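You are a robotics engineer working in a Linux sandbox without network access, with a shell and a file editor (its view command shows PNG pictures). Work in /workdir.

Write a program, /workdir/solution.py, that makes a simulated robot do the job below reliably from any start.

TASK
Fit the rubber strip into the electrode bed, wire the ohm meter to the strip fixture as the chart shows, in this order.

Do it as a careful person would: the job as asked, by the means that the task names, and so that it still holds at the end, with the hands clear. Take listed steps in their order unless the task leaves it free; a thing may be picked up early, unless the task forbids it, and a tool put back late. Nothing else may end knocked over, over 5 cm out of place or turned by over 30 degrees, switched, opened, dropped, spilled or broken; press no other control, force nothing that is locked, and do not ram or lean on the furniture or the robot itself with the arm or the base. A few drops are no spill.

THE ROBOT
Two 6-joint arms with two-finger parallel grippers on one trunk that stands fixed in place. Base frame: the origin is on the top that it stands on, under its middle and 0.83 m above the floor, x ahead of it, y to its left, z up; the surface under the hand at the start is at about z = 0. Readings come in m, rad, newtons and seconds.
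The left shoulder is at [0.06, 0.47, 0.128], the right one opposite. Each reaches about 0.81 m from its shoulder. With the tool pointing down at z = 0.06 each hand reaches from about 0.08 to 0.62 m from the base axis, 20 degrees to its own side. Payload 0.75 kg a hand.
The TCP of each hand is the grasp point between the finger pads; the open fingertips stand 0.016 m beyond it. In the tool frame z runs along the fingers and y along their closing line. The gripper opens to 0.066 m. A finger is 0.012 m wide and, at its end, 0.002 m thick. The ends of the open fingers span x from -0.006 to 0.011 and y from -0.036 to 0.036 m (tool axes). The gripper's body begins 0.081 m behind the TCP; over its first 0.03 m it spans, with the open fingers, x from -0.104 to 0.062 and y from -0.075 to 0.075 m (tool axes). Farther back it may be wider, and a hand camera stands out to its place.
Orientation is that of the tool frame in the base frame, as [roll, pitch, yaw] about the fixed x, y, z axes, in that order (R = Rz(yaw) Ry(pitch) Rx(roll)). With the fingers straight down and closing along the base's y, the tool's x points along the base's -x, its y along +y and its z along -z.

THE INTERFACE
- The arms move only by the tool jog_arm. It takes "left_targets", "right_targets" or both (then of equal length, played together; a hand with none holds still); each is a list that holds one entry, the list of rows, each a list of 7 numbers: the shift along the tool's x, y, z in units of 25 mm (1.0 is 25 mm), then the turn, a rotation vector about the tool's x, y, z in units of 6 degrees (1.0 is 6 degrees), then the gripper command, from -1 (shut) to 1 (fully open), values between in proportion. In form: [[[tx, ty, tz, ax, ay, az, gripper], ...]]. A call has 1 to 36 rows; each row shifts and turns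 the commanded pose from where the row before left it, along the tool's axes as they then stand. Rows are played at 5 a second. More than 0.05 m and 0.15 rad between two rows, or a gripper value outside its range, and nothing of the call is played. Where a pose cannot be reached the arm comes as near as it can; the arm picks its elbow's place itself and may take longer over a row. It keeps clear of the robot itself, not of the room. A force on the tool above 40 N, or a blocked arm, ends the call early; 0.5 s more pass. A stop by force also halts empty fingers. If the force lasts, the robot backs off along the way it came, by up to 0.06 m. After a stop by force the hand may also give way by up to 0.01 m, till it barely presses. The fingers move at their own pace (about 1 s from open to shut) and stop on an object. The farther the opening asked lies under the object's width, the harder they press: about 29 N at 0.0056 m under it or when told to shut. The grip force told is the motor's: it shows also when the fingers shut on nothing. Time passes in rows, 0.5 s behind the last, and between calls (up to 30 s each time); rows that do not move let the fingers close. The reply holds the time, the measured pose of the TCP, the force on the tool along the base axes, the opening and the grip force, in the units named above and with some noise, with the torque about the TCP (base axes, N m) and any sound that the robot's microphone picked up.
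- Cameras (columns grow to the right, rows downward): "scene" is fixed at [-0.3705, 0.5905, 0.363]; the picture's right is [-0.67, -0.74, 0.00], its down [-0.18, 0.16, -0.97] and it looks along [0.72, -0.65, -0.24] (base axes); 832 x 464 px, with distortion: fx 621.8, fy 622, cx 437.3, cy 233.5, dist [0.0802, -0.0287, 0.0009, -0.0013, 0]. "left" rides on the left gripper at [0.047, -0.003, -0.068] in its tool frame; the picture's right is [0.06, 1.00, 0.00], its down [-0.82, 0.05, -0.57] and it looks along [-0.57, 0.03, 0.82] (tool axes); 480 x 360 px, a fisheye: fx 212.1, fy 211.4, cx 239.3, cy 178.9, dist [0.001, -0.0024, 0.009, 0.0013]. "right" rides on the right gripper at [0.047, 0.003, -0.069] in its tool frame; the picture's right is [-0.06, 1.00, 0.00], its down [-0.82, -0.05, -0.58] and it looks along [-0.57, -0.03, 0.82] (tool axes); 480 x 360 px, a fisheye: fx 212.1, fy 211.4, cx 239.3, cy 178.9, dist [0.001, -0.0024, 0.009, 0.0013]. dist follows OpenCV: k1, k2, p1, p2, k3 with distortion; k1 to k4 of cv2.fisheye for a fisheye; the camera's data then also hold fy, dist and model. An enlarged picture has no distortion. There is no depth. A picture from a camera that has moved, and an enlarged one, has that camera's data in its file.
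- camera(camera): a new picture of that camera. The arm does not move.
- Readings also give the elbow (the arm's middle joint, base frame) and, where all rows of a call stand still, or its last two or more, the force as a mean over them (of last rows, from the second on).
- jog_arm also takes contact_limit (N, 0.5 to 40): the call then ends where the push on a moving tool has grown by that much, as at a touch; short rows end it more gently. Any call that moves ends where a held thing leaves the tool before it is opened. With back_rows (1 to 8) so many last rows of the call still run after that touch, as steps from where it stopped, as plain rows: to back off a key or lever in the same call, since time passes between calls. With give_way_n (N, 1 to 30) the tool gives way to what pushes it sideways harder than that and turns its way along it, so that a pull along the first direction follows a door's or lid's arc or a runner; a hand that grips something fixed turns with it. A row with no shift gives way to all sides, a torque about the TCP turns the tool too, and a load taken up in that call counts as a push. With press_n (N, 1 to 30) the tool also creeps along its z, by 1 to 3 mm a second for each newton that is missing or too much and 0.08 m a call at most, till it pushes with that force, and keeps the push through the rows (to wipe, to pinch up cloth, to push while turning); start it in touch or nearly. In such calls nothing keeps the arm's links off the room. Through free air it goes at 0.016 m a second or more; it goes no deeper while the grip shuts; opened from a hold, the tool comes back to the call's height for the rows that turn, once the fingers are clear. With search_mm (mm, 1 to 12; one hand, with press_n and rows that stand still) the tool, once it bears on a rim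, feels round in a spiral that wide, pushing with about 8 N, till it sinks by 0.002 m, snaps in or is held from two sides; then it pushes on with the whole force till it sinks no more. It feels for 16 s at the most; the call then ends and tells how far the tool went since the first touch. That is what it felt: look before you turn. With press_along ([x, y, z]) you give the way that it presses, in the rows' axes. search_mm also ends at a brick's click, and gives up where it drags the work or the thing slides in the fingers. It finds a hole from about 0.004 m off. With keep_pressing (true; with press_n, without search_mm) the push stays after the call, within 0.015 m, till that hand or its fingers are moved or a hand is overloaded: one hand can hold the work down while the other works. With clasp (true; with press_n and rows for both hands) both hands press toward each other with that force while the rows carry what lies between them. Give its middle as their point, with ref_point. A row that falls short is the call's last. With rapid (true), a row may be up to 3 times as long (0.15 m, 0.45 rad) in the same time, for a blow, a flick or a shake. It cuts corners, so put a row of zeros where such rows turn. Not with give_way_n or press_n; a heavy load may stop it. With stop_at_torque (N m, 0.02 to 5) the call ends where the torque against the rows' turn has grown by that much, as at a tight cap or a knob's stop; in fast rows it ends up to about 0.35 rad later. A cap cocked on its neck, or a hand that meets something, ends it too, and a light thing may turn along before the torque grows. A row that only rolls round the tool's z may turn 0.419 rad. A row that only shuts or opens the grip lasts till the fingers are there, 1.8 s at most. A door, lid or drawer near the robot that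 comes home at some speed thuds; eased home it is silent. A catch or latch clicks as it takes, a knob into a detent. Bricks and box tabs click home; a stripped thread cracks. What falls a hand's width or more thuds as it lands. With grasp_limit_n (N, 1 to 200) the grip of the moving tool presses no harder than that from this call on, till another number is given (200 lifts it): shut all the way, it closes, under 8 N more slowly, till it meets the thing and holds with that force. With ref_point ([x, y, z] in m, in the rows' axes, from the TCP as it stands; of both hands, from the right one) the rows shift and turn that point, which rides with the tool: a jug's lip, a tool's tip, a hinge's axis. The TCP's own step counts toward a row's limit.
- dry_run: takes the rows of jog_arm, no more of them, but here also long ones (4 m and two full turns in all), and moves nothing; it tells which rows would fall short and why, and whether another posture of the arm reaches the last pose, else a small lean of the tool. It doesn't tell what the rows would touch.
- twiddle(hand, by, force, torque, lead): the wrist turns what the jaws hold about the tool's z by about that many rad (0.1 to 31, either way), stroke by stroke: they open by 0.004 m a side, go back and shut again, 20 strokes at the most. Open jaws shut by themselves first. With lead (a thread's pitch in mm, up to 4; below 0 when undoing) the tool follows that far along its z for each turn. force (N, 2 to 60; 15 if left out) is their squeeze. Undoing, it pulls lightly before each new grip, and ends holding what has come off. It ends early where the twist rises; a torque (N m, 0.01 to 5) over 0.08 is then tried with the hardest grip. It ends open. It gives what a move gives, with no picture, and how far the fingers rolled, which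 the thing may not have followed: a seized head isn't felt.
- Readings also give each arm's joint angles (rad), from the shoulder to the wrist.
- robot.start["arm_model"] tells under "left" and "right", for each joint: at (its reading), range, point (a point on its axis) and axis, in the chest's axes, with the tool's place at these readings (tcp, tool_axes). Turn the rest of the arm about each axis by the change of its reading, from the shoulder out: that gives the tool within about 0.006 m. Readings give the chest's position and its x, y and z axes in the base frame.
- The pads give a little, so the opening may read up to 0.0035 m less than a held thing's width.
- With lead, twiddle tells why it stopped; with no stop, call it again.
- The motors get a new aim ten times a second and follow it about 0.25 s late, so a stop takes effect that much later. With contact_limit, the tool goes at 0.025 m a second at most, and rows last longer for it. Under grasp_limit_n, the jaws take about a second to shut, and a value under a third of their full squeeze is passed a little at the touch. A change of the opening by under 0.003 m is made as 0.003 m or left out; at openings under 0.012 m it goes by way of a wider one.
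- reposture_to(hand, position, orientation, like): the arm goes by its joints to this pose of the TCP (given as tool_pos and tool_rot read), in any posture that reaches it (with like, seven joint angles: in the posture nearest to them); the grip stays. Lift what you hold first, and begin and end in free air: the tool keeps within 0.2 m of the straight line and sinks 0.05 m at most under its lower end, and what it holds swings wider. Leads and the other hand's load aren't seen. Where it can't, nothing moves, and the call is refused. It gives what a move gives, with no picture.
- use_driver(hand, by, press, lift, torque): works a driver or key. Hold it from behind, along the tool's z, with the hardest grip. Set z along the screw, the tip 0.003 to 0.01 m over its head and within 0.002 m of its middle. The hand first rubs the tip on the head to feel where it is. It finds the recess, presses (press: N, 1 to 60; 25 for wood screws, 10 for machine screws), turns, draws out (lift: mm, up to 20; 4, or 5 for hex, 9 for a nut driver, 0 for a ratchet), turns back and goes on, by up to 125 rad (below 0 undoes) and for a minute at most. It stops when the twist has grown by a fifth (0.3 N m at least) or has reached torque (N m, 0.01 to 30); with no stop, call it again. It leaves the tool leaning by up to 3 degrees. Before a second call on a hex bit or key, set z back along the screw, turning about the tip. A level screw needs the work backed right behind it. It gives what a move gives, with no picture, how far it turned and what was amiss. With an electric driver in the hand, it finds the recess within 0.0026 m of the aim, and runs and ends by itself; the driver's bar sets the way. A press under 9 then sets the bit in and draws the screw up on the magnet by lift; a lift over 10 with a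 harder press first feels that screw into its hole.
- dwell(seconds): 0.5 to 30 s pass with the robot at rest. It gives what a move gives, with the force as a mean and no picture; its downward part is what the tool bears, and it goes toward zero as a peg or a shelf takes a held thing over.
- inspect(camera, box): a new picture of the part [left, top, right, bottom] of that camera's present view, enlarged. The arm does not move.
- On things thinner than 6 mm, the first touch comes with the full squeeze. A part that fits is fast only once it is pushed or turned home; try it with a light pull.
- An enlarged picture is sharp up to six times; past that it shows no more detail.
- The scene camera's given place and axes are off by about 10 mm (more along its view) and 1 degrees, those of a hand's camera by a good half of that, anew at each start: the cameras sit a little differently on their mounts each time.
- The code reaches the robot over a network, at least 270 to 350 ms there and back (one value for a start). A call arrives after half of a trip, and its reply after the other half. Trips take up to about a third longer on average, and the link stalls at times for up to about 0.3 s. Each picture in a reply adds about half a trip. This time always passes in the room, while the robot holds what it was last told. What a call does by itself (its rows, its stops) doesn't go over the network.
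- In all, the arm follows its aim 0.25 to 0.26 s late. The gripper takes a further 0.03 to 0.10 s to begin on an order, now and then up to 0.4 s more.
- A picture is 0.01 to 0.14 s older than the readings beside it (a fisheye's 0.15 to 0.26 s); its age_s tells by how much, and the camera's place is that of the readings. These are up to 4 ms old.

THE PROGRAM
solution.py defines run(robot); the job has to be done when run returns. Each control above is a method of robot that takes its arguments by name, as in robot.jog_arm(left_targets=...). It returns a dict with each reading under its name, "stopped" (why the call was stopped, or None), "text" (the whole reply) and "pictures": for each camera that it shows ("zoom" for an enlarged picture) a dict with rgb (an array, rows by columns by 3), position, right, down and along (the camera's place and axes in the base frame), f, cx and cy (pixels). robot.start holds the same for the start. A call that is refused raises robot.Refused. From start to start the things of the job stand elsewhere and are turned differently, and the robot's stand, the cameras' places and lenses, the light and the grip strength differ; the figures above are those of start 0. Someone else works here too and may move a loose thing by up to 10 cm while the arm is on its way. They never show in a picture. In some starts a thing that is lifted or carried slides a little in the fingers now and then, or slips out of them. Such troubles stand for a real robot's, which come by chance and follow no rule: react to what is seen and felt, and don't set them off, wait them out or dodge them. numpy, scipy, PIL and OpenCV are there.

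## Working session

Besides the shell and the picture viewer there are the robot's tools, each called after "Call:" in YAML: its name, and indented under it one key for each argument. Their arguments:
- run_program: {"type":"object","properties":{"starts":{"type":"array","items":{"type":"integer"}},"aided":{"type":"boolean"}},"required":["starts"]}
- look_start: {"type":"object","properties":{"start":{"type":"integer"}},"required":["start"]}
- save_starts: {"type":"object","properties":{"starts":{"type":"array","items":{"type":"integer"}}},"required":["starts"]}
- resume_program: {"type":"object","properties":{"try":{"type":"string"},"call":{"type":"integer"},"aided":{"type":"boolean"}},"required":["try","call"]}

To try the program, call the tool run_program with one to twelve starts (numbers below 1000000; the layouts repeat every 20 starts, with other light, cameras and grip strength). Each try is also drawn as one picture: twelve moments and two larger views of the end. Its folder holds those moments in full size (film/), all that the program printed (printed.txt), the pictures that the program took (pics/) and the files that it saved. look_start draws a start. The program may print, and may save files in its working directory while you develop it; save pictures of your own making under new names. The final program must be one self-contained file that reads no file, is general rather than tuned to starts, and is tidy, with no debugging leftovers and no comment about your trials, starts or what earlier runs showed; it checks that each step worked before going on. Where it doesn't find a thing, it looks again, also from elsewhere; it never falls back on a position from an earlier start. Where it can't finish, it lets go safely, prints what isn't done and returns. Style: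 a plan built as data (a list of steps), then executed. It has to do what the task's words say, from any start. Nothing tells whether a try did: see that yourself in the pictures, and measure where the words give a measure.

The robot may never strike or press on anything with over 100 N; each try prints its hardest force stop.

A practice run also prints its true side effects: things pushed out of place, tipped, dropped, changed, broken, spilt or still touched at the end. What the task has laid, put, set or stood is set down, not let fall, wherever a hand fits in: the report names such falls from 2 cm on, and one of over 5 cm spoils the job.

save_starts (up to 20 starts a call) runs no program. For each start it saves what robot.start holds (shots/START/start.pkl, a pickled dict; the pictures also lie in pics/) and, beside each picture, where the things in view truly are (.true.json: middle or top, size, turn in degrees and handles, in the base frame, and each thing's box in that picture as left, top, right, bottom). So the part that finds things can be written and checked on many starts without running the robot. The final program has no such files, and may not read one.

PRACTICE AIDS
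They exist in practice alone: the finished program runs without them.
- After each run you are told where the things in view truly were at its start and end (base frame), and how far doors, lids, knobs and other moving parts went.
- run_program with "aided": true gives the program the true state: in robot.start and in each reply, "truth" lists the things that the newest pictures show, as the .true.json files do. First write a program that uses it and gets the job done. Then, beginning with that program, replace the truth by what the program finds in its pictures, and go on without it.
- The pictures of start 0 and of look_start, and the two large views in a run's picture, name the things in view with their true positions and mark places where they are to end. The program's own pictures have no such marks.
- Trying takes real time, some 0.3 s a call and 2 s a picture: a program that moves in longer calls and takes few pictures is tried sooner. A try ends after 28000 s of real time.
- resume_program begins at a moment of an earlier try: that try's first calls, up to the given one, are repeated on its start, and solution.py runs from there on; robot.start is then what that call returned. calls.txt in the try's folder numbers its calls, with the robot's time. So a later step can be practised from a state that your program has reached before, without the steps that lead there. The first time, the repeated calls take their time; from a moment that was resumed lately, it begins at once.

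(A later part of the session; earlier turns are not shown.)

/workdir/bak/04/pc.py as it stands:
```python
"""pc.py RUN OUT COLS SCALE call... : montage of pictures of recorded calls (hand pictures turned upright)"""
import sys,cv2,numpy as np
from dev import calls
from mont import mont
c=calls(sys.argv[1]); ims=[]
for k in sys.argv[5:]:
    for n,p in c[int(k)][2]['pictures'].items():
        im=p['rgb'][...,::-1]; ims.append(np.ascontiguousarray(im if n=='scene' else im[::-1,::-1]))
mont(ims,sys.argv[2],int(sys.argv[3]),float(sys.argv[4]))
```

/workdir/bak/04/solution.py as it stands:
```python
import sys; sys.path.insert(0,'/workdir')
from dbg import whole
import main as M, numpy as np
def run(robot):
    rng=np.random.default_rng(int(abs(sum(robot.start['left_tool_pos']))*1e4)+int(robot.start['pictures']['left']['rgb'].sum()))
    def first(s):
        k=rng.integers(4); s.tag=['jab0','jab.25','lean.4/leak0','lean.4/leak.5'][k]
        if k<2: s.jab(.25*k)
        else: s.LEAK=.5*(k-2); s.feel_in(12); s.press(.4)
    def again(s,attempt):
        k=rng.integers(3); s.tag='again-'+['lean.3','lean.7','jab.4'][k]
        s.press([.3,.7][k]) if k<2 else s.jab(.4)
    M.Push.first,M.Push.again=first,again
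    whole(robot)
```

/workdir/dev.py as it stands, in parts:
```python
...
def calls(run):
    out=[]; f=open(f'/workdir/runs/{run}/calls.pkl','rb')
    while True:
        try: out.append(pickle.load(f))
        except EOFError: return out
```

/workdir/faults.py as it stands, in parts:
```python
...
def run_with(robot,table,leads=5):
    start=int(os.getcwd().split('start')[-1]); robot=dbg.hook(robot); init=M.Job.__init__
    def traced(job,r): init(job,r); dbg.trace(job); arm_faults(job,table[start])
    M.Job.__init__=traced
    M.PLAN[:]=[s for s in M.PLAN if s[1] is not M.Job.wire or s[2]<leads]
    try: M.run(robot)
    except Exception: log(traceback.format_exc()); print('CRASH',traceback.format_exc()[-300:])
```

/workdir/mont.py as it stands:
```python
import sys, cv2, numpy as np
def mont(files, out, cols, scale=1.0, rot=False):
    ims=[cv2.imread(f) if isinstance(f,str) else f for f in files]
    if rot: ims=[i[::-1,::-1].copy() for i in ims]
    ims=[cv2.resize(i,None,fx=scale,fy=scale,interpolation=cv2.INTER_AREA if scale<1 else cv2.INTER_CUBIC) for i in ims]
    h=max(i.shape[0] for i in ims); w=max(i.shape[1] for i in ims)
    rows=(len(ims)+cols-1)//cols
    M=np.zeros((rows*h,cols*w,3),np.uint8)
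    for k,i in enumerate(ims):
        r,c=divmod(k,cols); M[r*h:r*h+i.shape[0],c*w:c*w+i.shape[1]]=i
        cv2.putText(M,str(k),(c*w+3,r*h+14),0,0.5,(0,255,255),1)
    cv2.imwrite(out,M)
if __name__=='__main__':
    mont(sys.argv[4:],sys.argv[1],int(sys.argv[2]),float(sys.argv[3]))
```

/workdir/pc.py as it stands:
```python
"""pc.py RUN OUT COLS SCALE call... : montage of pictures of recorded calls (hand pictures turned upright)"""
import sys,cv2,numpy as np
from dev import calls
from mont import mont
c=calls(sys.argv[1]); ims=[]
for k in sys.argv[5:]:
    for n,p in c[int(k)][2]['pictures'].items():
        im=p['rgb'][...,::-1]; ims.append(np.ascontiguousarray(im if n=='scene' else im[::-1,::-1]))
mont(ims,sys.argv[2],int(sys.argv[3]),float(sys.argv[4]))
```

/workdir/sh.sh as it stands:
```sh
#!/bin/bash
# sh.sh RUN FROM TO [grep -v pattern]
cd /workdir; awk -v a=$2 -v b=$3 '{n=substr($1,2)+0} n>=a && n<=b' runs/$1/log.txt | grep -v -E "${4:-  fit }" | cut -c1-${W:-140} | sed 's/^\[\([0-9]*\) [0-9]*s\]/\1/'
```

Call:
run_program:
  starts: [540,541,542,543,544,545,546,547]
  aided: true

```text
start 540: the program ran to its end; ended at 68 s after 41 calls; force stops 0; side effects: fw strip is still touched; picture: runs/037_start540/film.png
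truly, at the start (base frame, m): rubber strip middle [0.389, -0.297, 0.019], turned -96.0 degrees; electrode bed top [0.387, -0.06, 0.067], turned -90.0 degrees; blue lead middle [0.146, 0.066, 0.011]; blue plug middle [0.165, 0.304, 0.014], turned -5.0 degrees; blue plug middle [0.127, -0.172, 0.014], turned -5.0 degrees; red lead middle [0.178, 0.064, 0.011]; red plug middle [0.197, 0.302, 0.014], turned -5.0 degrees; red plug middle [0.159, -0.175, 0.014], turned -5.0 degrees; green lead middle [0.21, 0.061, 0.011]; green plug middle [0.228, 0.299, 0.014], turned -5.0 degrees; green plug middle [0.191, -0.177, 0.014], turned -5.0 degrees; black lead middle [0.242, 0.059, 0.011]; black plug middle [0.26, 0.297, 0.014], turned -5.0 degrees; black plug middle [0.223, -0.18, 0.014], turned -5.0 degrees; yellow lead middle [0.273, 0.056, 0.011]; yellow plug middle [0.292, 0.294, 0.014], turned -5.0 degrees
truly, at the end (base frame, m): rubber strip middle [0.388, -0.06, 0.089], turned -90.0 degrees; electrode bed top [0.387, -0.06, 0.067], turned -90.0 degrees; blue lead middle [0.146, 0.066, 0.011]; blue plug middle [0.165, 0.304, 0.014], turned -5.0 degrees; blue plug middle [0.127, -0.172, 0.014], turned -5.0 degrees; red lead middle [0.178, 0.064, 0.011]; red plug middle [0.197, 0.302, 0.014], turned -5.0 degrees; red plug middle [0.159, -0.175, 0.014], turned -5.0 degrees; green lead middle [0.21, 0.061, 0.011]; green plug middle [0.228, 0.299, 0.014], turned -5.0 degrees; green plug middle [0.191, -0.177, 0.014], turned -5.0 degrees; black lead middle [0.242, 0.059, 0.011]; black plug middle [0.26, 0.297, 0.014], turned -5.0 degrees; black plug middle [0.223, -0.18, 0.014], turned -5.0 degrees; yellow lead middle [0.273, 0.056, 0.011]; yellow plug middle [0.292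, 0.294, 0.014], turned -5.0 degrees
CRASH File "/workdir/faults.py", line 32, in act
    def act(seat,p=p): job.rig.move({s.arm:[s.hand_for(seat@M.level(np.array(p[:3])*M.MM,p[3]*M.DEG))]},pace=.01); drop(job,s)
                                                                             ~^^^^
TypeError: 'float' object is not subscriptable

start 541: the program ran to its end; ended at 75 s after 42 calls; force stops 0; side effects: fw strip is still touched; picture: runs/037_start541/film.png
truly, at the start (base frame, m): rubber strip middle [0.321, -0.347, 0.019], turned -102.0 degrees; electrode bed top [0.337, -0.11, 0.067], turned -90.0 degrees; blue lead middle [0.114, 0.076, 0.011]; blue plug middle [0.133, 0.315, 0.014], turned -5.0 degrees; blue plug middle [0.095, -0.162, 0.014], turned -5.0 degrees; red lead middle [0.146, 0.074, 0.011]; red plug middle [0.165, 0.312, 0.014], turned -5.0 degrees; red plug middle [0.127, -0.164, 0.014], turned -5.0 degrees; green lead middle [0.178, 0.071, 0.011]; green plug middle [0.197, 0.31, 0.014], turned -5.0 degrees; green plug middle [0.159, -0.167, 0.014], turned -5.0 degrees; black lead middle [0.21, 0.069, 0.011]; black plug middle [0.229, 0.307, 0.014], turned -5.0 degrees; black plug middle [0.191, -0.17, 0.014], turned -5.0 degrees; yellow lead middle [0.242, 0.066, 0.011]; yellow plug middle [0.261, 0.304, 0.014], turned -5.0 degrees
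truly, at the end (base frame, m): rubber strip middle [0.338, -0.109, 0.089], turned -90.0 degrees; electrode bed top [0.337, -0.11, 0.067], turned -90.0 degrees; blue lead middle [0.114, 0.076, 0.011]; blue plug middle [0.133, 0.315, 0.014], turned -5.0 degrees; blue plug middle [0.095, -0.162, 0.014], turned -5.0 degrees; red lead middle [0.146, 0.074, 0.011]; red plug middle [0.165, 0.312, 0.014], turned -5.0 degrees; red plug middle [0.127, -0.164, 0.014], turned -5.0 degrees; green lead middle [0.178, 0.071, 0.011]; green plug middle [0.197, 0.31, 0.014], turned -5.0 degrees; green plug middle [0.159, -0.167, 0.014], turned -5.0 degrees; black lead middle [0.21, 0.069, 0.011]; black plug middle [0.229, 0.307, 0.014], turned -5.0 degrees; black plug middle [0.191, -0.17, 0.014], turned -5.0 degrees; yellow lead middle [0.242, 0.066, 0.011]; yellow plug middle [0.261, 0.304, 0.014], turned -5.0 degrees
CRASH File "/workdir/faults.py", line 32, in act
    def act(seat,p=p): job.rig.move({s.arm:[s.hand_for(seat@M.level(np.array(p[:3])*M.MM,p[3]*M.DEG))]},pace=.01); drop(job,s)
                                                                             ~^^^^
TypeError: 'float' object is not subscriptable

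start 542: the program ran to its end; ended at 71 s after 42 calls; force stops 0; side effects: fw strip is still touched; picture: runs/037_start542/film.png
truly, at the start (base frame, m): rubber strip middle [0.401, -0.288, 0.019], turned -85.0 degrees; electrode bed top [0.387, -0.11, 0.067], turned -90.0 degrees; blue lead middle [0.145, 0.021, 0.011]; blue plug middle [0.11, 0.257, 0.014], turned 8.0 degrees; blue plug middle [0.18, -0.215, 0.014], turned 8.0 degrees; red lead middle [0.177, 0.026, 0.011]; red plug middle [0.141, 0.262, 0.014], turned 8.0 degrees; red plug middle [0.212, -0.211, 0.014], turned 8.0 degrees; green lead middle [0.208, 0.03, 0.011]; green plug middle [0.173, 0.267, 0.014], turned 8.0 degrees; green plug middle [0.243, -0.206, 0.014], turned 8.0 degrees; black lead middle [0.24, 0.035, 0.011]; black plug middle [0.205, 0.271, 0.014], turned 8.0 degrees; black plug middle [0.275, -0.201, 0.014], turned 8.0 degrees; yellow lead middle [0.271, 0.04, 0.011]; yellow plug middle [0.236, 0.276, 0.014], turned 8.0 degrees
truly, at the end (base frame, m): rubber strip middle [0.388, -0.111, 0.09], turned -90.0 degrees; electrode bed top [0.387, -0.11, 0.067], turned -90.0 degrees; blue lead middle [0.145, 0.021, 0.011]; blue plug middle [0.11, 0.257, 0.014], turned 8.0 degrees; blue plug middle [0.18, -0.215, 0.014], turned 8.0 degrees; red lead middle [0.177, 0.026, 0.011]; red plug middle [0.141, 0.262, 0.014], turned 8.0 degrees; red plug middle [0.212, -0.211, 0.014], turned 8.0 degrees; green lead middle [0.208, 0.03, 0.011]; green plug middle [0.173, 0.267, 0.014], turned 8.0 degrees; green plug middle [0.243, -0.206, 0.014], turned 8.0 degrees; black lead middle [0.24, 0.035, 0.011]; black plug middle [0.205, 0.271, 0.014], turned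 8.0 degrees; black plug middle [0.275, -0.201, 0.014], turned 8.0 degrees; yellow lead middle [0.271, 0.04, 0.011]; yellow plug middle [0.236, 0.276, 0.014], turned 8.0 degrees
CRASH                   ~~~^^^^
  File "/workdir/faults.py", line 35, in act
    def act(seat,p=p): log('FAULT slide',p); s.held=s.held@M.level(np.array(p[:3])*M.MM,p[3]*M.DEG)
                                                                            ~^^^^
TypeError: 'float' object is not subscriptable

start 543: the program ran to its end; ended at 70 s after 39 calls; force stops 0; side effects: fw strip is still touched; picture: runs/037_start543/film.png
truly, at the start (base frame, m): rubber strip middle [0.354, -0.198, 0.019], turned -76.0 degrees; electrode bed top [0.338, -0.012, 0.067], turned -90.0 degrees; blue lead middle [0.12, -0.01, 0.011]; blue plug middle [0.135, 0.229, 0.014], turned -4.0 degrees; blue plug middle [0.105, -0.248, 0.014], turned -4.0 degrees; red lead middle [0.152, -0.012, 0.011]; red plug middle [0.167, 0.227, 0.014], turned -4.0 degrees; red plug middle [0.137, -0.25, 0.014], turned -4.0 degrees; green lead middle [0.184, -0.014, 0.011]; green plug middle [0.199, 0.225, 0.014], turned -4.0 degrees; green plug middle [0.169, -0.253, 0.014], turned -4.0 degrees; black lead middle [0.216, -0.016, 0.011]; black plug middle [0.231, 0.223, 0.014], turned -4.0 degrees; black plug middle [0.201, -0.255, 0.014], turned -4.0 degrees; yellow lead middle [0.248, -0.018, 0.011]; yellow plug middle [0.263, 0.22, 0.014], turned -4.0 degrees
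truly, at the end (base frame, m): rubber strip middle [0.339, -0.011, 0.088], turned -90.0 degrees; electrode bed top [0.338, -0.012, 0.067], turned -90.0 degrees; blue lead middle [0.12, -0.01, 0.011]; blue plug middle [0.135, 0.229, 0.014], turned -4.0 degrees; red lead middle [0.152, -0.012, 0.011]; red plug middle [0.167, 0.227, 0.014], turned -4.0 degrees; red plug middle [0.137, -0.25, 0.014], turned -4.0 degrees; green lead middle [0.184, -0.014, 0.011]; green plug middle [0.199, 0.225, 0.014], turned -4.0 degrees; green plug middle [0.169, -0.253, 0.014], turned -4.0 degrees; black lead middle [0.216, -0.016, 0.011]; black plug middle [0.231, 0.223, 0.014], turned -4.0 degrees; black plug middle [0.201, -0.255, 0.014], turned -4.0 degrees; yellow lead middle [0.248, -0.018, 0.011]; yellow plug middle [0.263, 0.22, 0.014], turned -4.0 degrees; yellow plug middle [0.233, -0.257, 0.014], turned -4.0 degrees
CRASH                   ~~~^^^^
  File "/workdir/faults.py", line 35, in act
    def act(seat,p=p): log('FAULT slide',p); s.held=s.held@M.level(np.array(p[:3])*M.MM,p[3]*M.DEG)
                                                                            ~^^^^
TypeError: 'float' object is not subscriptable

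start 544: the program ran to its end; ended at 401 s after 241 calls; force stops 0; side effects: none; picture: runs/037_start544/film.png
truly, at the start (base frame, m): rubber strip middle [0.41, -0.258, 0.019], turned -86.0 degrees; electrode bed top [0.387, -0.06, 0.067], turned -90.0 degrees; blue lead middle [0.164, -0.033, 0.011]; blue plug middle [0.148, 0.206, 0.014], turned 4.0 degrees; blue plug middle [0.179, -0.271, 0.014], turned 4.0 degrees; red lead middle [0.196, -0.031, 0.011]; red plug middle [0.18, 0.208, 0.014], turned 4.0 degrees; red plug middle [0.211, -0.269, 0.014], turned 4.0 degrees; green lead middle [0.228, -0.028, 0.011]; green plug middle [0.212, 0.21, 0.014], turned 4.0 degrees; green plug middle [0.243, -0.267, 0.014], turned 4.0 degrees; black lead middle [0.26, -0.026, 0.011]; black plug middle [0.244, 0.212, 0.014], turned 4.0 degrees; black plug middle [0.275, -0.265, 0.014], turned 4.0 degrees; yellow lead middle [0.292, -0.024, 0.011]; yellow plug middle [0.276, 0.214, 0.014], turned 4.0 degrees
truly, at the end (base frame, m): rubber strip middle [0.39, -0.062, 0.07], turned -88.0 degrees; electrode bed top [0.39, -0.063, 0.067], turned -88.0 degrees; blue lead middle [0.162, -0.033, 0.011]; blue plug middle [0.148, 0.206, 0.014], turned 3.0 degrees; blue plug middle [0.18, -0.271, 0.014], turned 4.0 degrees; red lead middle [0.18, -0.029, 0.011]; red plug middle [0.18, 0.209, 0.014], turned -5.0 degrees; red plug middle [0.211, -0.265, 0.014], turned 8.0 degrees; green lead middle [0.239, 0.01, 0.018]; green plug middle [0.342, 0.159, 0.032], turned -90.0 degrees; green plug middle [0.347, -0.128, 0.032], turned 91.0 degrees; black lead middle [0.222, -0.003, 0.021]; black plug middle [0.342, 0.095, 0.032], turned -90.0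 degrees; black plug middle [0.346, -0.097, 0.032], turned 92.0 degrees; yellow lead middle [0.291, -0.023, 0.011]; yellow plug middle [0.276, 0.216, 0.014], turned 4.0 degrees
Setback: the held thing left the tool
Setback: the held thing left the tool
The strip is in its bed and all five leads are plugged in.

start 545: the program ran to its end; ended at 1493 s after 790 calls; force stops 0; side effects: none; picture: runs/037_start545/film.png
truly, at the start (base frame, m): rubber strip middle [0.396, -0.38, 0.019], turned -99.0 degrees; electrode bed top [0.387, -0.16, 0.067], turned -90.0 degrees; blue lead middle [0.159, 0.027, 0.011]; blue plug middle [0.172, 0.266, 0.014], turned -3.0 degrees; blue plug middle [0.146, -0.211, 0.014], turned -3.0 degrees; red lead middle [0.191, 0.025, 0.011]; red plug middle [0.204, 0.264, 0.014], turned -3.0 degrees; red plug middle [0.177, -0.213, 0.014], turned -3.0 degrees; green lead middle [0.223, 0.024, 0.011]; green plug middle [0.236, 0.262, 0.014], turned -3.0 degrees; green plug middle [0.209, -0.215, 0.014], turned -3.0 degrees; black lead middle [0.255, 0.022, 0.011]; black plug middle [0.268, 0.26, 0.014], turned -3.0 degrees; black plug middle [0.241, -0.217, 0.014], turned -3.0 degrees; yellow lead middle [0.287, 0.02, 0.011]; yellow plug middle [0.3, 0.259, 0.014], turned -3.0 degrees
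truly, at the end (base frame, m): rubber strip middle [0.427, -0.278, 0.039], turned -94.0 degrees; electrode bed top [0.387, -0.16, 0.067], turned -90.0 degrees; blue lead middle [0.159, 0.027, 0.011]; blue plug middle [0.172, 0.266, 0.014], turned -3.0 degrees; blue plug middle [0.146, -0.211, 0.014], turned -3.0 degrees; red lead middle [0.191, 0.025, 0.011]; red plug middle [0.204, 0.264, 0.014], turned -3.0 degrees; red plug middle [0.177, -0.213, 0.014], turned -3.0 degrees; green lead middle [0.223, 0.024, 0.011]; green plug middle [0.236, 0.262, 0.014], turned -3.0 degrees; green plug middle [0.209, -0.215, 0.014], turned -3.0 degrees; black lead middle [0.255, 0.022, 0.011]; black plug middle [0.268, 0.26, 0.014], turned -3.0 degrees; black plug middle [0.241, -0.217, 0.014], turned -3.0 degrees; yellow lead middle [0.287, 0.02, 0.011]; yellow plug middle [0.3, 0.259, 0.014], turned -3.0 degrees
Setback: the held thing left the tool
Setback: the strip can't be found
Setback: the strip can't be found
Setback: the strip can't be found
Setback: the strip can't be found
Setback: the strip can't be found
Setback: the strip can't be found
Setback: the strip can't be found
Setback: the strip can't be found
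Setback: the strip can't be found
Could not fit the strip into the electrode bed. The strip isn't home. The red plug for the meter isn't home. The red plug for the fixture isn't home. The yellow plug for the meter isn't home. The yellow plug for the fixture isn't home. The green plug for the meter isn't home. The green plug for the fixture isn't home. The blue plug for the meter isn't home. The blue plug for the fixture isn't home. The black plug for the meter isn't home. The black plug for the fixture isn't home.

start 546: the program ran to its end; ended at 69 s after 40 calls; force stops 0; side effects: fw strip is still touched; picture: runs/037_start546/film.png
truly, at the start (base frame, m): rubber strip middle [0.39, -0.401, 0.019], turned -113.0 degrees; electrode bed top [0.387, -0.16, 0.067], turned -90.0 degrees; blue lead middle [0.145, 0.016, 0.011]; blue plug middle [0.153, 0.255, 0.014], turned -2.0 degrees; blue plug middle [0.137, -0.222, 0.014], turned -2.0 degrees; red lead middle [0.177, 0.015, 0.011]; red plug middle [0.185, 0.254, 0.014], turned -2.0 degrees; red plug middle [0.169, -0.224, 0.014], turned -2.0 degrees; green lead middle [0.209, 0.014, 0.011]; green plug middle [0.217, 0.253, 0.014], turned -2.0 degrees; green plug middle [0.201, -0.225, 0.014], turned -2.0 degrees; black lead middle [0.241, 0.013, 0.011]; black plug middle [0.249, 0.252, 0.014], turned -2.0 degrees; black plug middle [0.233, -0.226, 0.014], turned -2.0 degrees; yellow lead middle [0.273, 0.012, 0.011]; yellow plug middle [0.281, 0.251, 0.014], turned -2.0 degrees
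truly, at the end (base frame, m): rubber strip middle [0.39, -0.159, 0.091], turned -90.0 degrees; electrode bed top [0.387, -0.16, 0.067], turned -90.0 degrees; blue lead middle [0.145, 0.016, 0.011]; blue plug middle [0.153, 0.255, 0.014], turned -2.0 degrees; blue plug middle [0.137, -0.222, 0.014], turned -2.0 degrees; red lead middle [0.177, 0.015, 0.011]; red plug middle [0.185, 0.254, 0.014], turned -2.0 degrees; red plug middle [0.169, -0.224, 0.014], turned -2.0 degrees; green lead middle [0.209, 0.014, 0.011]; green plug middle [0.217, 0.253, 0.014], turned -2.0 degrees; green plug middle [0.201, -0.225, 0.014], turned -2.0 degrees; black lead middle [0.241, 0.013, 0.011]; black plug middle [0.249, 0.252, 0.014], turned -2.0 degrees; black plug middle [0.233, -0.226, 0.014], turned -2.0 degrees; yellow lead middle [0.273, 0.012, 0.011]; yellow plug middle [0.281, 0.251, 0.014], turned -2.0 degrees
CRASH File "/workdir/faults.py", line 32, in act
    def act(seat,p=p): job.rig.move({s.arm:[s.hand_for(seat@M.level(np.array(p[:3])*M.MM,p[3]*M.DEG))]},pace=.01); drop(job,s)
                                                                             ~^^^^
TypeError: 'float' object is not subscriptable

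start 547: the program ran to its end; ended at 72 s after 41 calls; force stops 0; side effects: fw strip is still touched; picture: runs/037_start547/film.png
truly, at the start (base frame, m): rubber strip middle [0.376, -0.401, 0.019], turned -117.0 degrees; electrode bed top [0.386, -0.157, 0.067], turned -89.0 degrees; blue lead middle [0.173, 0.038, 0.011]; blue plug middle [0.162, 0.277, 0.014], turned 3.0 degrees; blue plug middle [0.183, -0.201, 0.014], turned 3.0 degrees; red lead middle [0.204, 0.039, 0.011]; red plug middle [0.194, 0.278, 0.014], turned 3.0 degrees; red plug middle [0.215, -0.199, 0.014], turned 3.0 degrees; green lead middle [0.236, 0.041, 0.011]; green plug middle [0.226, 0.28, 0.014], turned 3.0 degrees; green plug middle [0.247, -0.198, 0.014], turned 3.0 degrees; black lead middle [0.268, 0.042, 0.011]; black plug middle [0.258, 0.281, 0.014], turned 3.0 degrees; black plug middle [0.279, -0.197, 0.014], turned 3.0 degrees; yellow lead middle [0.3, 0.044, 0.011]; yellow plug middle [0.29, 0.282, 0.014], turned 3.0 degrees
truly, at the end (base frame, m): rubber strip middle [0.389, -0.158, 0.09], turned -89.0 degrees; electrode bed top [0.386, -0.157, 0.067], turned -89.0 degrees; blue lead middle [0.173, 0.038, 0.011]; blue plug middle [0.162, 0.277, 0.014], turned 3.0 degrees; blue plug middle [0.183, -0.201, 0.014], turned 3.0 degrees; red lead middle [0.204, 0.039, 0.011]; red plug middle [0.194, 0.278, 0.014], turned 3.0 degrees; red plug middle [0.215, -0.199, 0.014], turned 3.0 degrees; green lead middle [0.236, 0.041, 0.011]; green plug middle [0.226, 0.28, 0.014], turned 3.0 degrees; green plug middle [0.247, -0.198, 0.014], turned 3.0 degrees; black lead middle [0.268, 0.042, 0.011]; black plug middle [0.258, 0.281, 0.014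], turned 3.0 degrees; black plug middle [0.279, -0.197, 0.014], turned 3.0 degrees; yellow lead middle [0.3, 0.044, 0.011]; yellow plug middle [0.29, 0.282, 0.014], turned 3.0 degrees
CRASH                   ~~~^^^^
  File "/workdir/faults.py", line 35, in act
    def act(seat,p=p): log('FAULT slide',p); s.held=s.held@M.level(np.array(p[:3])*M.MM,p[3]*M.DEG)
                                                                            ~^^^^
TypeError: 'float' object is not subscriptable
```

```bash
cd /workdir; sed -i 's/def act(seat,p=p)/def act(seat,*a,p=p)/' faults.py; grep -E "FAULT" runs/037_start545/log.txt; python3 - <<'E'
from dev import calls
c=calls('037_start545'); print([(k,list(x[2]['pictures'])) for k,x in enumerate(c[:110]) if x[0]=='camera'])
for t in c[60][2].get('truth',[]):
    if 'strip' in t['name']: print(t)
E
```

```text
[37 67s] FAULT drop strip [ 421.53 -282.87   86.58]
[(3, ['left']), (5, ['right']), (26, ['right']), (43, ['right']), (49, ['right']), (58, ['left']), (59, ['right']), (76, ['left']), (77, ['right']), (94, ['left']), (95, ['right']), (103, ['left']), (104, ['right'])]
{'name': 'rubber strip', 'centre': [0.427, -0.278, 0.039], 'size': [0.1, 0.02, 0.006], 'yaw': -94.0, 'tilt': 47, 'foot_top_z': [0.0, 0.078]}
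```

```bash
cd /workdir; python3 pc.py 037_start545 v/a3.png 3 0.8 43 49 59 77 95 104
```

```text
(no output)
```

View /workdir/v/a3.png

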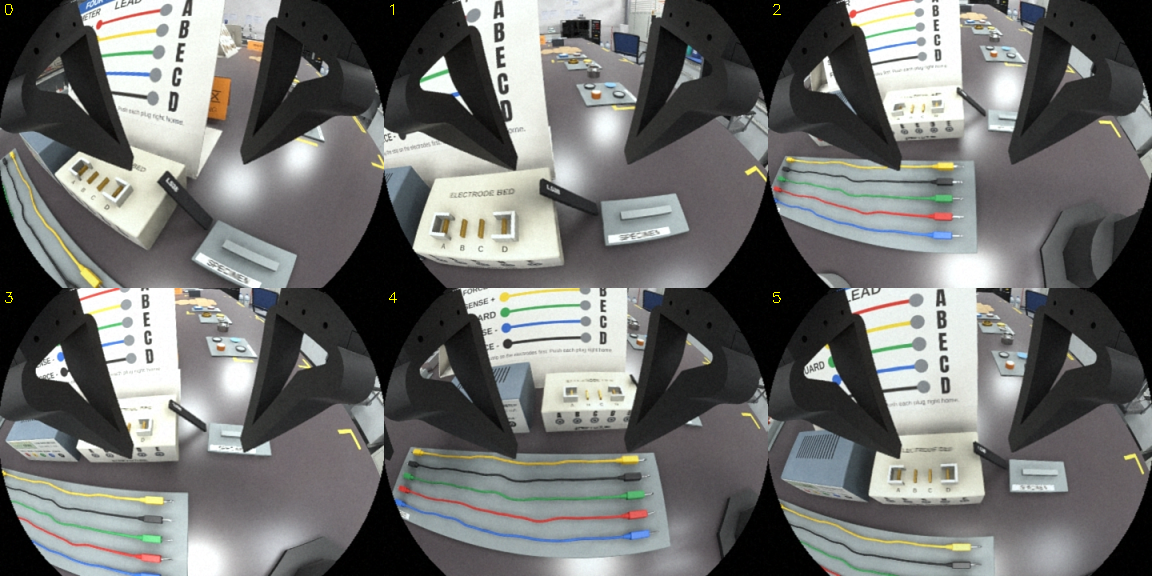

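```bash
cd /workdir; cat > x_faults37.py <<'E'
import sys; sys.path.insert(0,'/workdir')
from faults import run_with
T={540:[('S_bed',0,0,15,0),('P_mid',0,0,.5)],
   541:[('S_bed',5,3,15,4),('P_front',0,1)],
   542:[('S_slide',4,0,0,0),('P_front',0,0)],
   543:[('S_slide',-5,0,0,0),('P_mid',1,1,.9)],
   545:[('S_lift',),('P_front',1,1)],
   546:[('S_bed',10,8,20,10),('P_mid',1,0,.8)],
   547:[('S_slide',0,4,0,3),('P_front',1,0)]}
def run(robot): run_with(robot,T,2)
E
cp x_faults37.py solution.py
```

```text
(no output)
```

Call:
run_program:
  starts: [540,541,542,543,545,546,547]
  aided: true

```text
start 540: the program ran to its end; ended at 303 s after 183 calls; force stops 0; side effects: none; picture: runs/038_start540/film.png
truly, at the start (base frame, m): rubber strip middle [0.389, -0.297, 0.019], turned -96.0 degrees; electrode bed top [0.387, -0.06, 0.067], turned -90.0 degrees; blue lead middle [0.146, 0.066, 0.011]; blue plug middle [0.165, 0.304, 0.014], turned -5.0 degrees; blue plug middle [0.127, -0.172, 0.014], turned -5.0 degrees; red lead middle [0.178, 0.064, 0.011]; red plug middle [0.197, 0.302, 0.014], turned -5.0 degrees; red plug middle [0.159, -0.175, 0.014], turned -5.0 degrees; green lead middle [0.21, 0.061, 0.011]; green plug middle [0.228, 0.299, 0.014], turned -5.0 degrees; green plug middle [0.191, -0.177, 0.014], turned -5.0 degrees; black lead middle [0.242, 0.059, 0.011]; black plug middle [0.26, 0.297, 0.014], turned -5.0 degrees; black plug middle [0.223, -0.18, 0.014], turned -5.0 degrees; yellow lead middle [0.273, 0.056, 0.011]; yellow plug middle [0.292, 0.294, 0.014], turned -5.0 degrees
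truly, at the end (base frame, m): rubber strip middle [0.387, -0.06, 0.07], turned -90.0 degrees; electrode bed top [0.387, -0.06, 0.067], turned -90.0 degrees; blue lead middle [0.146, 0.066, 0.011]; blue plug middle [0.165, 0.304, 0.014], turned -5.0 degrees; blue plug middle [0.127, -0.172, 0.014], turned -5.0 degrees; red lead middle [0.176, 0.064, 0.011]; red plug middle [0.197, 0.302, 0.014], turned -5.0 degrees; red plug middle [0.159, -0.175, 0.014], turned -5.0 degrees; green lead middle [0.193, 0.063, 0.011]; green plug middle [0.229, 0.299, 0.014], turned -8.0 degrees; green plug middle [0.191, -0.174, 0.014], turned 3.0 degrees; black lead middle [0.237, 0.038, 0.018]; black plug middle [0.342, 0.096, 0.032], turned -90.0 degrees; black plug middle [0.341, -0.092, 0.032], turned 89.0 degrees; yellow lead middle [0.227, 0.062, 0.019]; yellow plug middle [0.341, 0.191, 0.032], turned -90.0 degrees
Setback: the held thing left the tool
Setback: the held thing left the tool
The strip is in its bed and all five leads are plugged in.

start 541: the program ran to its end; ended at 392 s after 222 calls; force stops 0; side effects: none; picture: runs/038_start541/film.png
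truly, at the start (base frame, m): rubber strip middle [0.321, -0.347, 0.019], turned -102.0 degrees; electrode bed top [0.337, -0.11, 0.067], turned -90.0 degrees; blue lead middle [0.114, 0.076, 0.011]; blue plug middle [0.133, 0.315, 0.014], turned -5.0 degrees; blue plug middle [0.095, -0.162, 0.014], turned -5.0 degrees; red lead middle [0.146, 0.074, 0.011]; red plug middle [0.165, 0.312, 0.014], turned -5.0 degrees; red plug middle [0.127, -0.164, 0.014], turned -5.0 degrees; green lead middle [0.178, 0.071, 0.011]; green plug middle [0.197, 0.31, 0.014], turned -5.0 degrees; green plug middle [0.159, -0.167, 0.014], turned -5.0 degrees; black lead middle [0.21, 0.069, 0.011]; black plug middle [0.229, 0.307, 0.014], turned -5.0 degrees; black plug middle [0.191, -0.17, 0.014], turned -5.0 degrees; yellow lead middle [0.242, 0.066, 0.011]; yellow plug middle [0.261, 0.304, 0.014], turned -5.0 degrees
truly, at the end (base frame, m): rubber strip middle [0.339, -0.111, 0.07], turned -89.0 degrees; electrode bed top [0.338, -0.112, 0.067], turned -89.0 degrees; blue lead middle [0.117, 0.077, 0.011]; blue plug middle [0.137, 0.315, 0.014], turned -5.0 degrees; blue plug middle [0.096, -0.161, 0.014], turned -5.0 degrees; red lead middle [0.145, 0.075, 0.011]; red plug middle [0.169, 0.312, 0.014], turned -5.0 degrees; red plug middle [0.128, -0.163, 0.014], turned 0.0 degrees; green lead middle [0.173, 0.073, 0.011]; green plug middle [0.201, 0.309, 0.014], turned -5.0 degrees; green plug middle [0.16, -0.165, 0.014], turned -2.0 degrees; black lead middle [0.208, -0.001, 0.019]; black plug middle [0.292, 0.045, 0.032], turned -90.0 degrees; black plug middle [0.29, -0.144, 0.032], turned 90.0 degrees; yellow lead middle [0.187, 0.004, 0.021]; yellow plug middle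 [0.291, 0.141, 0.032], turned -90.0 degrees
Setback: the held thing left the tool
Setback: not right home: strip
Setback: the held thing left the tool
The strip is in its bed and all five leads are plugged in.

start 542: the program ran to its end; ended at 345 s after 208 calls; force stops 0; side effects: none; picture: runs/038_start542/film.png
truly, at the start (base frame, m): rubber strip middle [0.401, -0.288, 0.019], turned -85.0 degrees; electrode bed top [0.387, -0.11, 0.067], turned -90.0 degrees; blue lead middle [0.145, 0.021, 0.011]; blue plug middle [0.11, 0.257, 0.014], turned 8.0 degrees; blue plug middle [0.18, -0.215, 0.014], turned 8.0 degrees; red lead middle [0.177, 0.026, 0.011]; red plug middle [0.141, 0.262, 0.014], turned 8.0 degrees; red plug middle [0.212, -0.211, 0.014], turned 8.0 degrees; green lead middle [0.208, 0.03, 0.011]; green plug middle [0.173, 0.267, 0.014], turned 8.0 degrees; green plug middle [0.243, -0.206, 0.014], turned 8.0 degrees; black lead middle [0.24, 0.035, 0.011]; black plug middle [0.205, 0.271, 0.014], turned 8.0 degrees; black plug middle [0.275, -0.201, 0.014], turned 8.0 degrees; yellow lead middle [0.271, 0.04, 0.011]; yellow plug middle [0.236, 0.276, 0.014], turned 8.0 degrees
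truly, at the end (base frame, m): rubber strip middle [0.386, -0.11, 0.07], turned -90.0 degrees; electrode bed top [0.387, -0.11, 0.067], turned -90.0 degrees; blue lead middle [0.145, 0.021, 0.011]; blue plug middle [0.11, 0.257, 0.014], turned 8.0 degrees; blue plug middle [0.181, -0.215, 0.014], turned 9.0 degrees; red lead middle [0.168, 0.024, 0.011]; red plug middle [0.142, 0.261, 0.014], turned 8.0 degrees; red plug middle [0.212, -0.21, 0.014], turned 12.0 degrees; green lead middle [0.181, 0.028, 0.011]; green plug middle [0.174, 0.265, 0.014], turned 0.0 degrees; green plug middle [0.241, -0.199, 0.014], turned 27.0 degrees; black lead middle [0.229, -0.023, 0.02]; black plug middle [0.342, 0.045, 0.032], turned -90.0 degrees; black plug middle [0.341, -0.142, 0.032], turned 90.0 degrees; yellow lead middle [0.231, 0.01, 0.021]; yellow plug middle [0.341, 0.141, 0.032], turned -115.0 degrees
Setback: the held thing left the tool
The strip is in its bed and all five leads are plugged in.

start 543: the program ran to its end; ended at 343 s after 199 calls; force stops 0; side effects: none; picture: runs/038_start543/film.png
truly, at the start (base frame, m): rubber strip middle [0.354, -0.198, 0.019], turned -76.0 degrees; electrode bed top [0.338, -0.012, 0.067], turned -90.0 degrees; blue lead middle [0.12, -0.01, 0.011]; blue plug middle [0.135, 0.229, 0.014], turned -4.0 degrees; blue plug middle [0.105, -0.248, 0.014], turned -4.0 degrees; red lead middle [0.152, -0.012, 0.011]; red plug middle [0.167, 0.227, 0.014], turned -4.0 degrees; red plug middle [0.137, -0.25, 0.014], turned -4.0 degrees; green lead middle [0.184, -0.014, 0.011]; green plug middle [0.199, 0.225, 0.014], turned -4.0 degrees; green plug middle [0.169, -0.253, 0.014], turned -4.0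 degrees; black lead middle [0.216, -0.016, 0.011]; black plug middle [0.231, 0.223, 0.014], turned -4.0 degrees; black plug middle [0.201, -0.255, 0.014], turned -4.0 degrees; yellow lead middle [0.248, -0.018, 0.011]; yellow plug middle [0.263, 0.22, 0.014], turned -4.0 degrees
truly, at the end (base frame, m): rubber strip middle [0.34, -0.011, 0.07], turned -90.0 degrees; electrode bed top [0.339, -0.012, 0.067], turned -90.0 degrees; blue lead middle [0.169, 0.082, 0.02]; blue plug middle [0.291, 0.178, 0.032], turned -90.0 degrees; blue plug middle [0.292, -0.012, 0.032], turned 90.0 degrees; red lead middle [0.121, -0.013, 0.011]; red plug middle [0.166, 0.216, 0.014], turned -25.0 degrees; red plug middle [0.137, -0.248, 0.014], turned 3.0 degrees; green lead middle [0.17, -0.012, 0.011]; green plug middle [0.199, 0.224, 0.014], turned -12.0 degrees; green plug middle [0.169, -0.251, 0.014], turned -2.0 degrees; black lead middle [0.173, 0.038, 0.018]; black plug middle [0.291, 0.146, 0.032], turned -90.0 degrees; black plug middle [0.292, -0.044, 0.032], turned 91.0 degrees; yellow lead middle [0.247, -0.015, 0.011]; yellow plug middle [0.263, 0.224, 0.014], turned -3.0 degrees
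Setback: the held thing left the tool
The strip is in its bed and all five leads are plugged in.

start 545: the program ran to its end; ended at 373 s after 211 calls; force stops 0; side effects: none; picture: runs/038_start545/film.png
truly, at the start (base frame, m): rubber strip middle [0.396, -0.38, 0.019], turned -99.0 degrees; electrode bed top [0.387, -0.16, 0.067], turned -90.0 degrees; blue lead middle [0.159, 0.027, 0.011]; blue plug middle [0.172, 0.266, 0.014], turned -3.0 degrees; blue plug middle [0.146, -0.211, 0.014], turned -3.0 degrees; red lead middle [0.191, 0.025, 0.011]; red plug middle [0.204, 0.264, 0.014], turned -3.0 degrees; red plug middle [0.177, -0.213, 0.014], turned -3.0 degrees; green lead middle [0.223, 0.024, 0.011]; green plug middle [0.236, 0.262, 0.014], turned -3.0 degrees; green plug middle [0.209, -0.215, 0.014], turned -3.0 degrees; black lead middle [0.255, 0.022, 0.011]; black plug middle [0.268, 0.26, 0.014], turned -3.0 degrees; black plug middle [0.241, -0.217, 0.014], turned -3.0 degrees; yellow lead middle [0.287, 0.02, 0.011]; yellow plug middle [0.3, 0.259, 0.014], turned -3.0 degrees
truly, at the end (base frame, m): rubber strip middle [0.388, -0.16, 0.07], turned -90.0 degrees; electrode bed top [0.387, -0.16, 0.067], turned -90.0 degrees; blue lead middle [0.159, 0.027, 0.011]; blue plug middle [0.172, 0.266, 0.014], turned -3.0 degrees; blue plug middle [0.146, -0.211, 0.014], turned -3.0 degrees; red lead middle [0.191, 0.025, 0.011]; red plug middle [0.204, 0.264, 0.014], turned -3.0 degrees; red plug middle [0.178, -0.213, 0.014], turned -3.0 degrees; green lead middle [0.219, 0.024, 0.011]; green plug middle [0.236, 0.262, 0.014], turned -3.0 degrees; green plug middle [0.21, -0.214, 0.014], turned -2.0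 degrees; black lead middle [0.252, -0.057, 0.018]; black plug middle [0.342, -0.004, 0.032], turned -90.0 degrees; black plug middle [0.341, -0.192, 0.032], turned -65.0 degrees; yellow lead middle [0.274, -0.039, 0.019]; yellow plug middle [0.341, 0.092, 0.032], turned -90.0 degrees
Setback: the held thing left the tool
Setback: the held thing left the tool
The strip is in its bed and all five leads are plugged in.

start 546: the program ran to its end; ended at 696 s after 391 calls; force stops 0; side effects: none; picture: runs/038_start546/film.png
truly, at the start (base frame, m): rubber strip middle [0.39, -0.401, 0.019], turned -113.0 degrees; electrode bed top [0.387, -0.16, 0.067], turned -90.0 degrees; blue lead middle [0.145, 0.016, 0.011]; blue plug middle [0.153, 0.255, 0.014], turned -2.0 degrees; blue plug middle [0.137, -0.222, 0.014], turned -2.0 degrees; red lead middle [0.177, 0.015, 0.011]; red plug middle [0.185, 0.254, 0.014], turned -2.0 degrees; red plug middle [0.169, -0.224, 0.014], turned -2.0 degrees; green lead middle [0.209, 0.014, 0.011]; green plug middle [0.217, 0.253, 0.014], turned -2.0 degrees; green plug middle [0.201, -0.225, 0.014], turned -2.0 degrees; black lead middle [0.241, 0.013, 0.011]; black plug middle [0.249, 0.252, 0.014], turned -2.0 degrees; black plug middle [0.233, -0.226, 0.014], turned -2.0 degrees; yellow lead middle [0.273, 0.012, 0.011]; yellow plug middle [0.281, 0.251, 0.014], turned -2.0 degrees
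truly, at the end (base frame, m): rubber strip middle [0.389, -0.158, 0.07], turned -90.0 degrees; electrode bed top [0.39, -0.159, 0.067], turned -90.0 degrees; blue lead middle [0.145, 0.016, 0.011]; blue plug middle [0.153, 0.255, 0.014], turned -2.0 degrees; blue plug middle [0.138, -0.222, 0.014], turned -2.0 degrees; red lead middle [0.17, 0.015, 0.011]; red plug middle [0.185, 0.253, 0.014], turned -3.0 degrees; red plug middle [0.17, -0.224, 0.014], turned -1.0 degrees; green lead middle [0.185, 0.012, 0.011]; green plug middle [0.217, 0.246, 0.014], turned -14.0 degrees; green plug middle [0.202, -0.224, 0.014], turned 7.0 degrees; black lead middle [0.22, -0.102, 0.02]; black plug middle [0.341, -0.004, 0.032], turned -90.0 degrees; black plug middle [0.343, -0.191, 0.032], turned 90.0 degrees; yellow lead middle [0.232, -0.035, 0.02]; yellow plug middle [0.341, 0.092, 0.032], turned -90.0 degrees
Setback: the held thing left the tool
Setback: not right home: strip
Setback: there is no room to take the strip
Setback: there is no room to take the strip
Setback: the held thing left the tool
The strip is in its bed and all five leads are plugged in.

start 547: the program ran to its end; ended at 326 s after 196 calls; force stops 0; side effects: none; picture: runs/038_start547/film.png
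truly, at the start (base frame, m): rubber strip middle [0.376, -0.401, 0.019], turned -117.0 degrees; electrode bed top [0.386, -0.157, 0.067], turned -89.0 degrees; blue lead middle [0.173, 0.038, 0.011]; blue plug middle [0.162, 0.277, 0.014], turned 3.0 degrees; blue plug middle [0.183, -0.201, 0.014], turned 3.0 degrees; red lead middle [0.204, 0.039, 0.011]; red plug middle [0.194, 0.278, 0.014], turned 3.0 degrees; red plug middle [0.215, -0.199, 0.014], turned 3.0 degrees; green lead middle [0.236, 0.041, 0.011]; green plug middle [0.226, 0.28, 0.014], turned 3.0 degrees; green plug middle [0.247, -0.198, 0.014], turned 3.0 degrees; black lead middle [0.268, 0.042, 0.011]; black plug middle [0.258, 0.281, 0.014], turned 3.0 degrees; black plug middle [0.279, -0.197, 0.014], turned 3.0 degrees; yellow lead middle [0.3, 0.044, 0.011]; yellow plug middle [0.29, 0.282, 0.014], turned 3.0 degrees
truly, at the end (base frame, m): rubber strip middle [0.386, -0.156, 0.07], turned -89.0 degrees; electrode bed top [0.387, -0.157, 0.067], turned -89.0 degrees; blue lead middle [0.159, 0.034, 0.011]; blue plug middle [0.164, 0.272, 0.014], turned -3.0 degrees; blue plug middle [0.188, -0.202, 0.014], turned 13.0 degrees; red lead middle [0.222, 0.01, 0.018]; red plug middle [0.342, 0.124, 0.032], turned -90.0 degrees; red plug middle [0.34, -0.094, 0.032], turned 91.0 degrees; green lead middle [0.238, 0.041, 0.011]; green plug middle [0.227, 0.28, 0.014], turned 3.0 degrees; green plug middle [0.25, -0.198, 0.014], turned 2.0 degrees; black lead middle [0.27, 0.043, 0.011]; black plug middle [0.259, 0.281, 0.014], turned 3.0 degrees; black plug middle [0.282, -0.196, 0.014], turned 2.0 degrees; yellow lead middle [0.295, -0.022, 0.019]; yellow plug middle [0.342, 0.092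, 0.032], turned -90.0 degrees
Setback: the held thing left the tool
The strip is in its bed and all five leads are plugged in.
```

```bash
cd /workdir; W=130 ./sh.sh 038_start546 38 290 "  fit |run_up" | head -40; cat > t_s711.py <<'E'
import sys; sys.path.insert(0,'/workdir')
import numpy as np
from dev import calls
c=calls('038_start546')
last=None
for k,x in enumerate(c[:260]):
    for t in x[2].get('truth') or []:
        if t['name']=='rubber strip' and t!=last: print(k,t); last=t
E
python3 t_s711.py | cut -c1-170 | tail -12
```

```text
41 FAULT drop strip [ 369.51 -161.53   87.5 ]
43 PRINT Setback: the held thing left the tool
45 > review right
47   home? strip fast True -> False  -0.0  -0.7   6.7   2.1  -0.4  -0.0 [[0.379, -0.15, 0.077]]
49   home? strip fast True -> False   0.0   0.0   0.0   0.0   0.0   0.0 [[0.379, -0.15, 0.077]]
49 PRINT Setback: not right home: strip
50 > search strip
103 > grasp strip
104 PRINT Setback: there is no room to take the strip
105 > find_boxes
108 > search strip
171 > grasp strip
172 PRINT Setback: there is no room to take the strip
173 > search strip
237 > grasp strip
245 > aim_strip
249 > nest_strip 0.0023
253 > release strip
256 > review right
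258   home? strip fast True -> True   0.0  -0.2  -0.3   1.3   0.0   0.0 [[0.386, -0.159, 0.07]]
258   boxes fixture [ 342.85 -171.24] -1.0 meter [349.27  48.61] -0.7
290 > advance_lead yellow plug for the meter yellow plug for the fixture
290 > grasp yellow plug for the meter yellow plug for the fixture
243 {'name': 'rubber strip', 'centre': [0.378, -0.15, 0.077], 'size': [0.1, 0.02, 0.006], 'yaw': -81.0, 'tilt': 27, 'foot_top_z': [0.065, 0.089]}
244 {'name': 'rubber strip', 'centre': [0.38, -0.153, 0.098], 'size': [0.1, 0.02, 0.006], 'yaw': -81.0, 'tilt': 27, 'foot_top_z': [0.087, 0.11]}
245 {'name': 'rubber strip', 'centre': [0.38, -0.153, 0.099], 'size': [0.1, 0.02, 0.006], 'yaw': -81.0, 'tilt': 27, 'foot_top_z': [0.087, 0.11]}
246 {'name': 'rubber strip', 'centre': [0.42, -0.16, 0.094], 'size': [0.1, 0.02, 0.006], 'yaw': -90.0, 'tilt': 2, 'foot_top_z': [0.091, 0.098]}
247 {'name': 'rubber strip', 'centre': [0.42, -0.16, 0.094], 'size': [0.1, 0.02, 0.006], 'yaw': -90.0, 'tilt': 2, 'foot_top_z': [0.09, 0.098]}
248 {'name': 'rubber strip', 'centre': [0.387, -0.162, 0.09], 'size': [0.1, 0.02, 0.006], 'yaw': -90.0, 'tilt': 2, 'foot_top_z': [0.086, 0.093]}
249 {'name': 'rubber strip', 'centre': [0.387, -0.162, 0.09], 'size': [0.1, 0.02, 0.006], 'yaw': -91.0, 'tilt': 2, 'foot_top_z': [0.086, 0.093]}
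250 {'name': 'rubber strip', 'centre': [0.385, -0.157, 0.087], 'size': [0.1, 0.02, 0.006], 'yaw': -90.0, 'tilt': 10, 'foot_top_z': [0.078, 0.096]}
251 {'name': 'rubber strip', 'centre': [0.387, -0.159, 0.075], 'size': [0.1, 0.02, 0.006], 'yaw': -91.0, 'tilt': 2, 'foot_top_z': [0.071, 0.078]}
252 {'name': 'rubber strip', 'centre': [0.387, -0.159, 0.075], 'size': [0.1, 0.02, 0.006], 'yaw': -90.0, 'tilt': 2, 'foot_top_z': [0.071, 0.078]}
255 {'name': 'rubber strip', 'centre': [0.387, -0.159, 0.072], 'size': [0.1, 0.02, 0.006], 'yaw': -90.0, 'tilt': 13, 'foot_top_z': [0.067, 0.077]}
256 {'name': 'rubber strip', 'centre': [0.386, -0.159, 0.07], 'size': [0.1, 0.02, 0.006], 'yaw': -90.0, 'tilt': 0, 'foot_top_z': [0.067, 0.073]}
```

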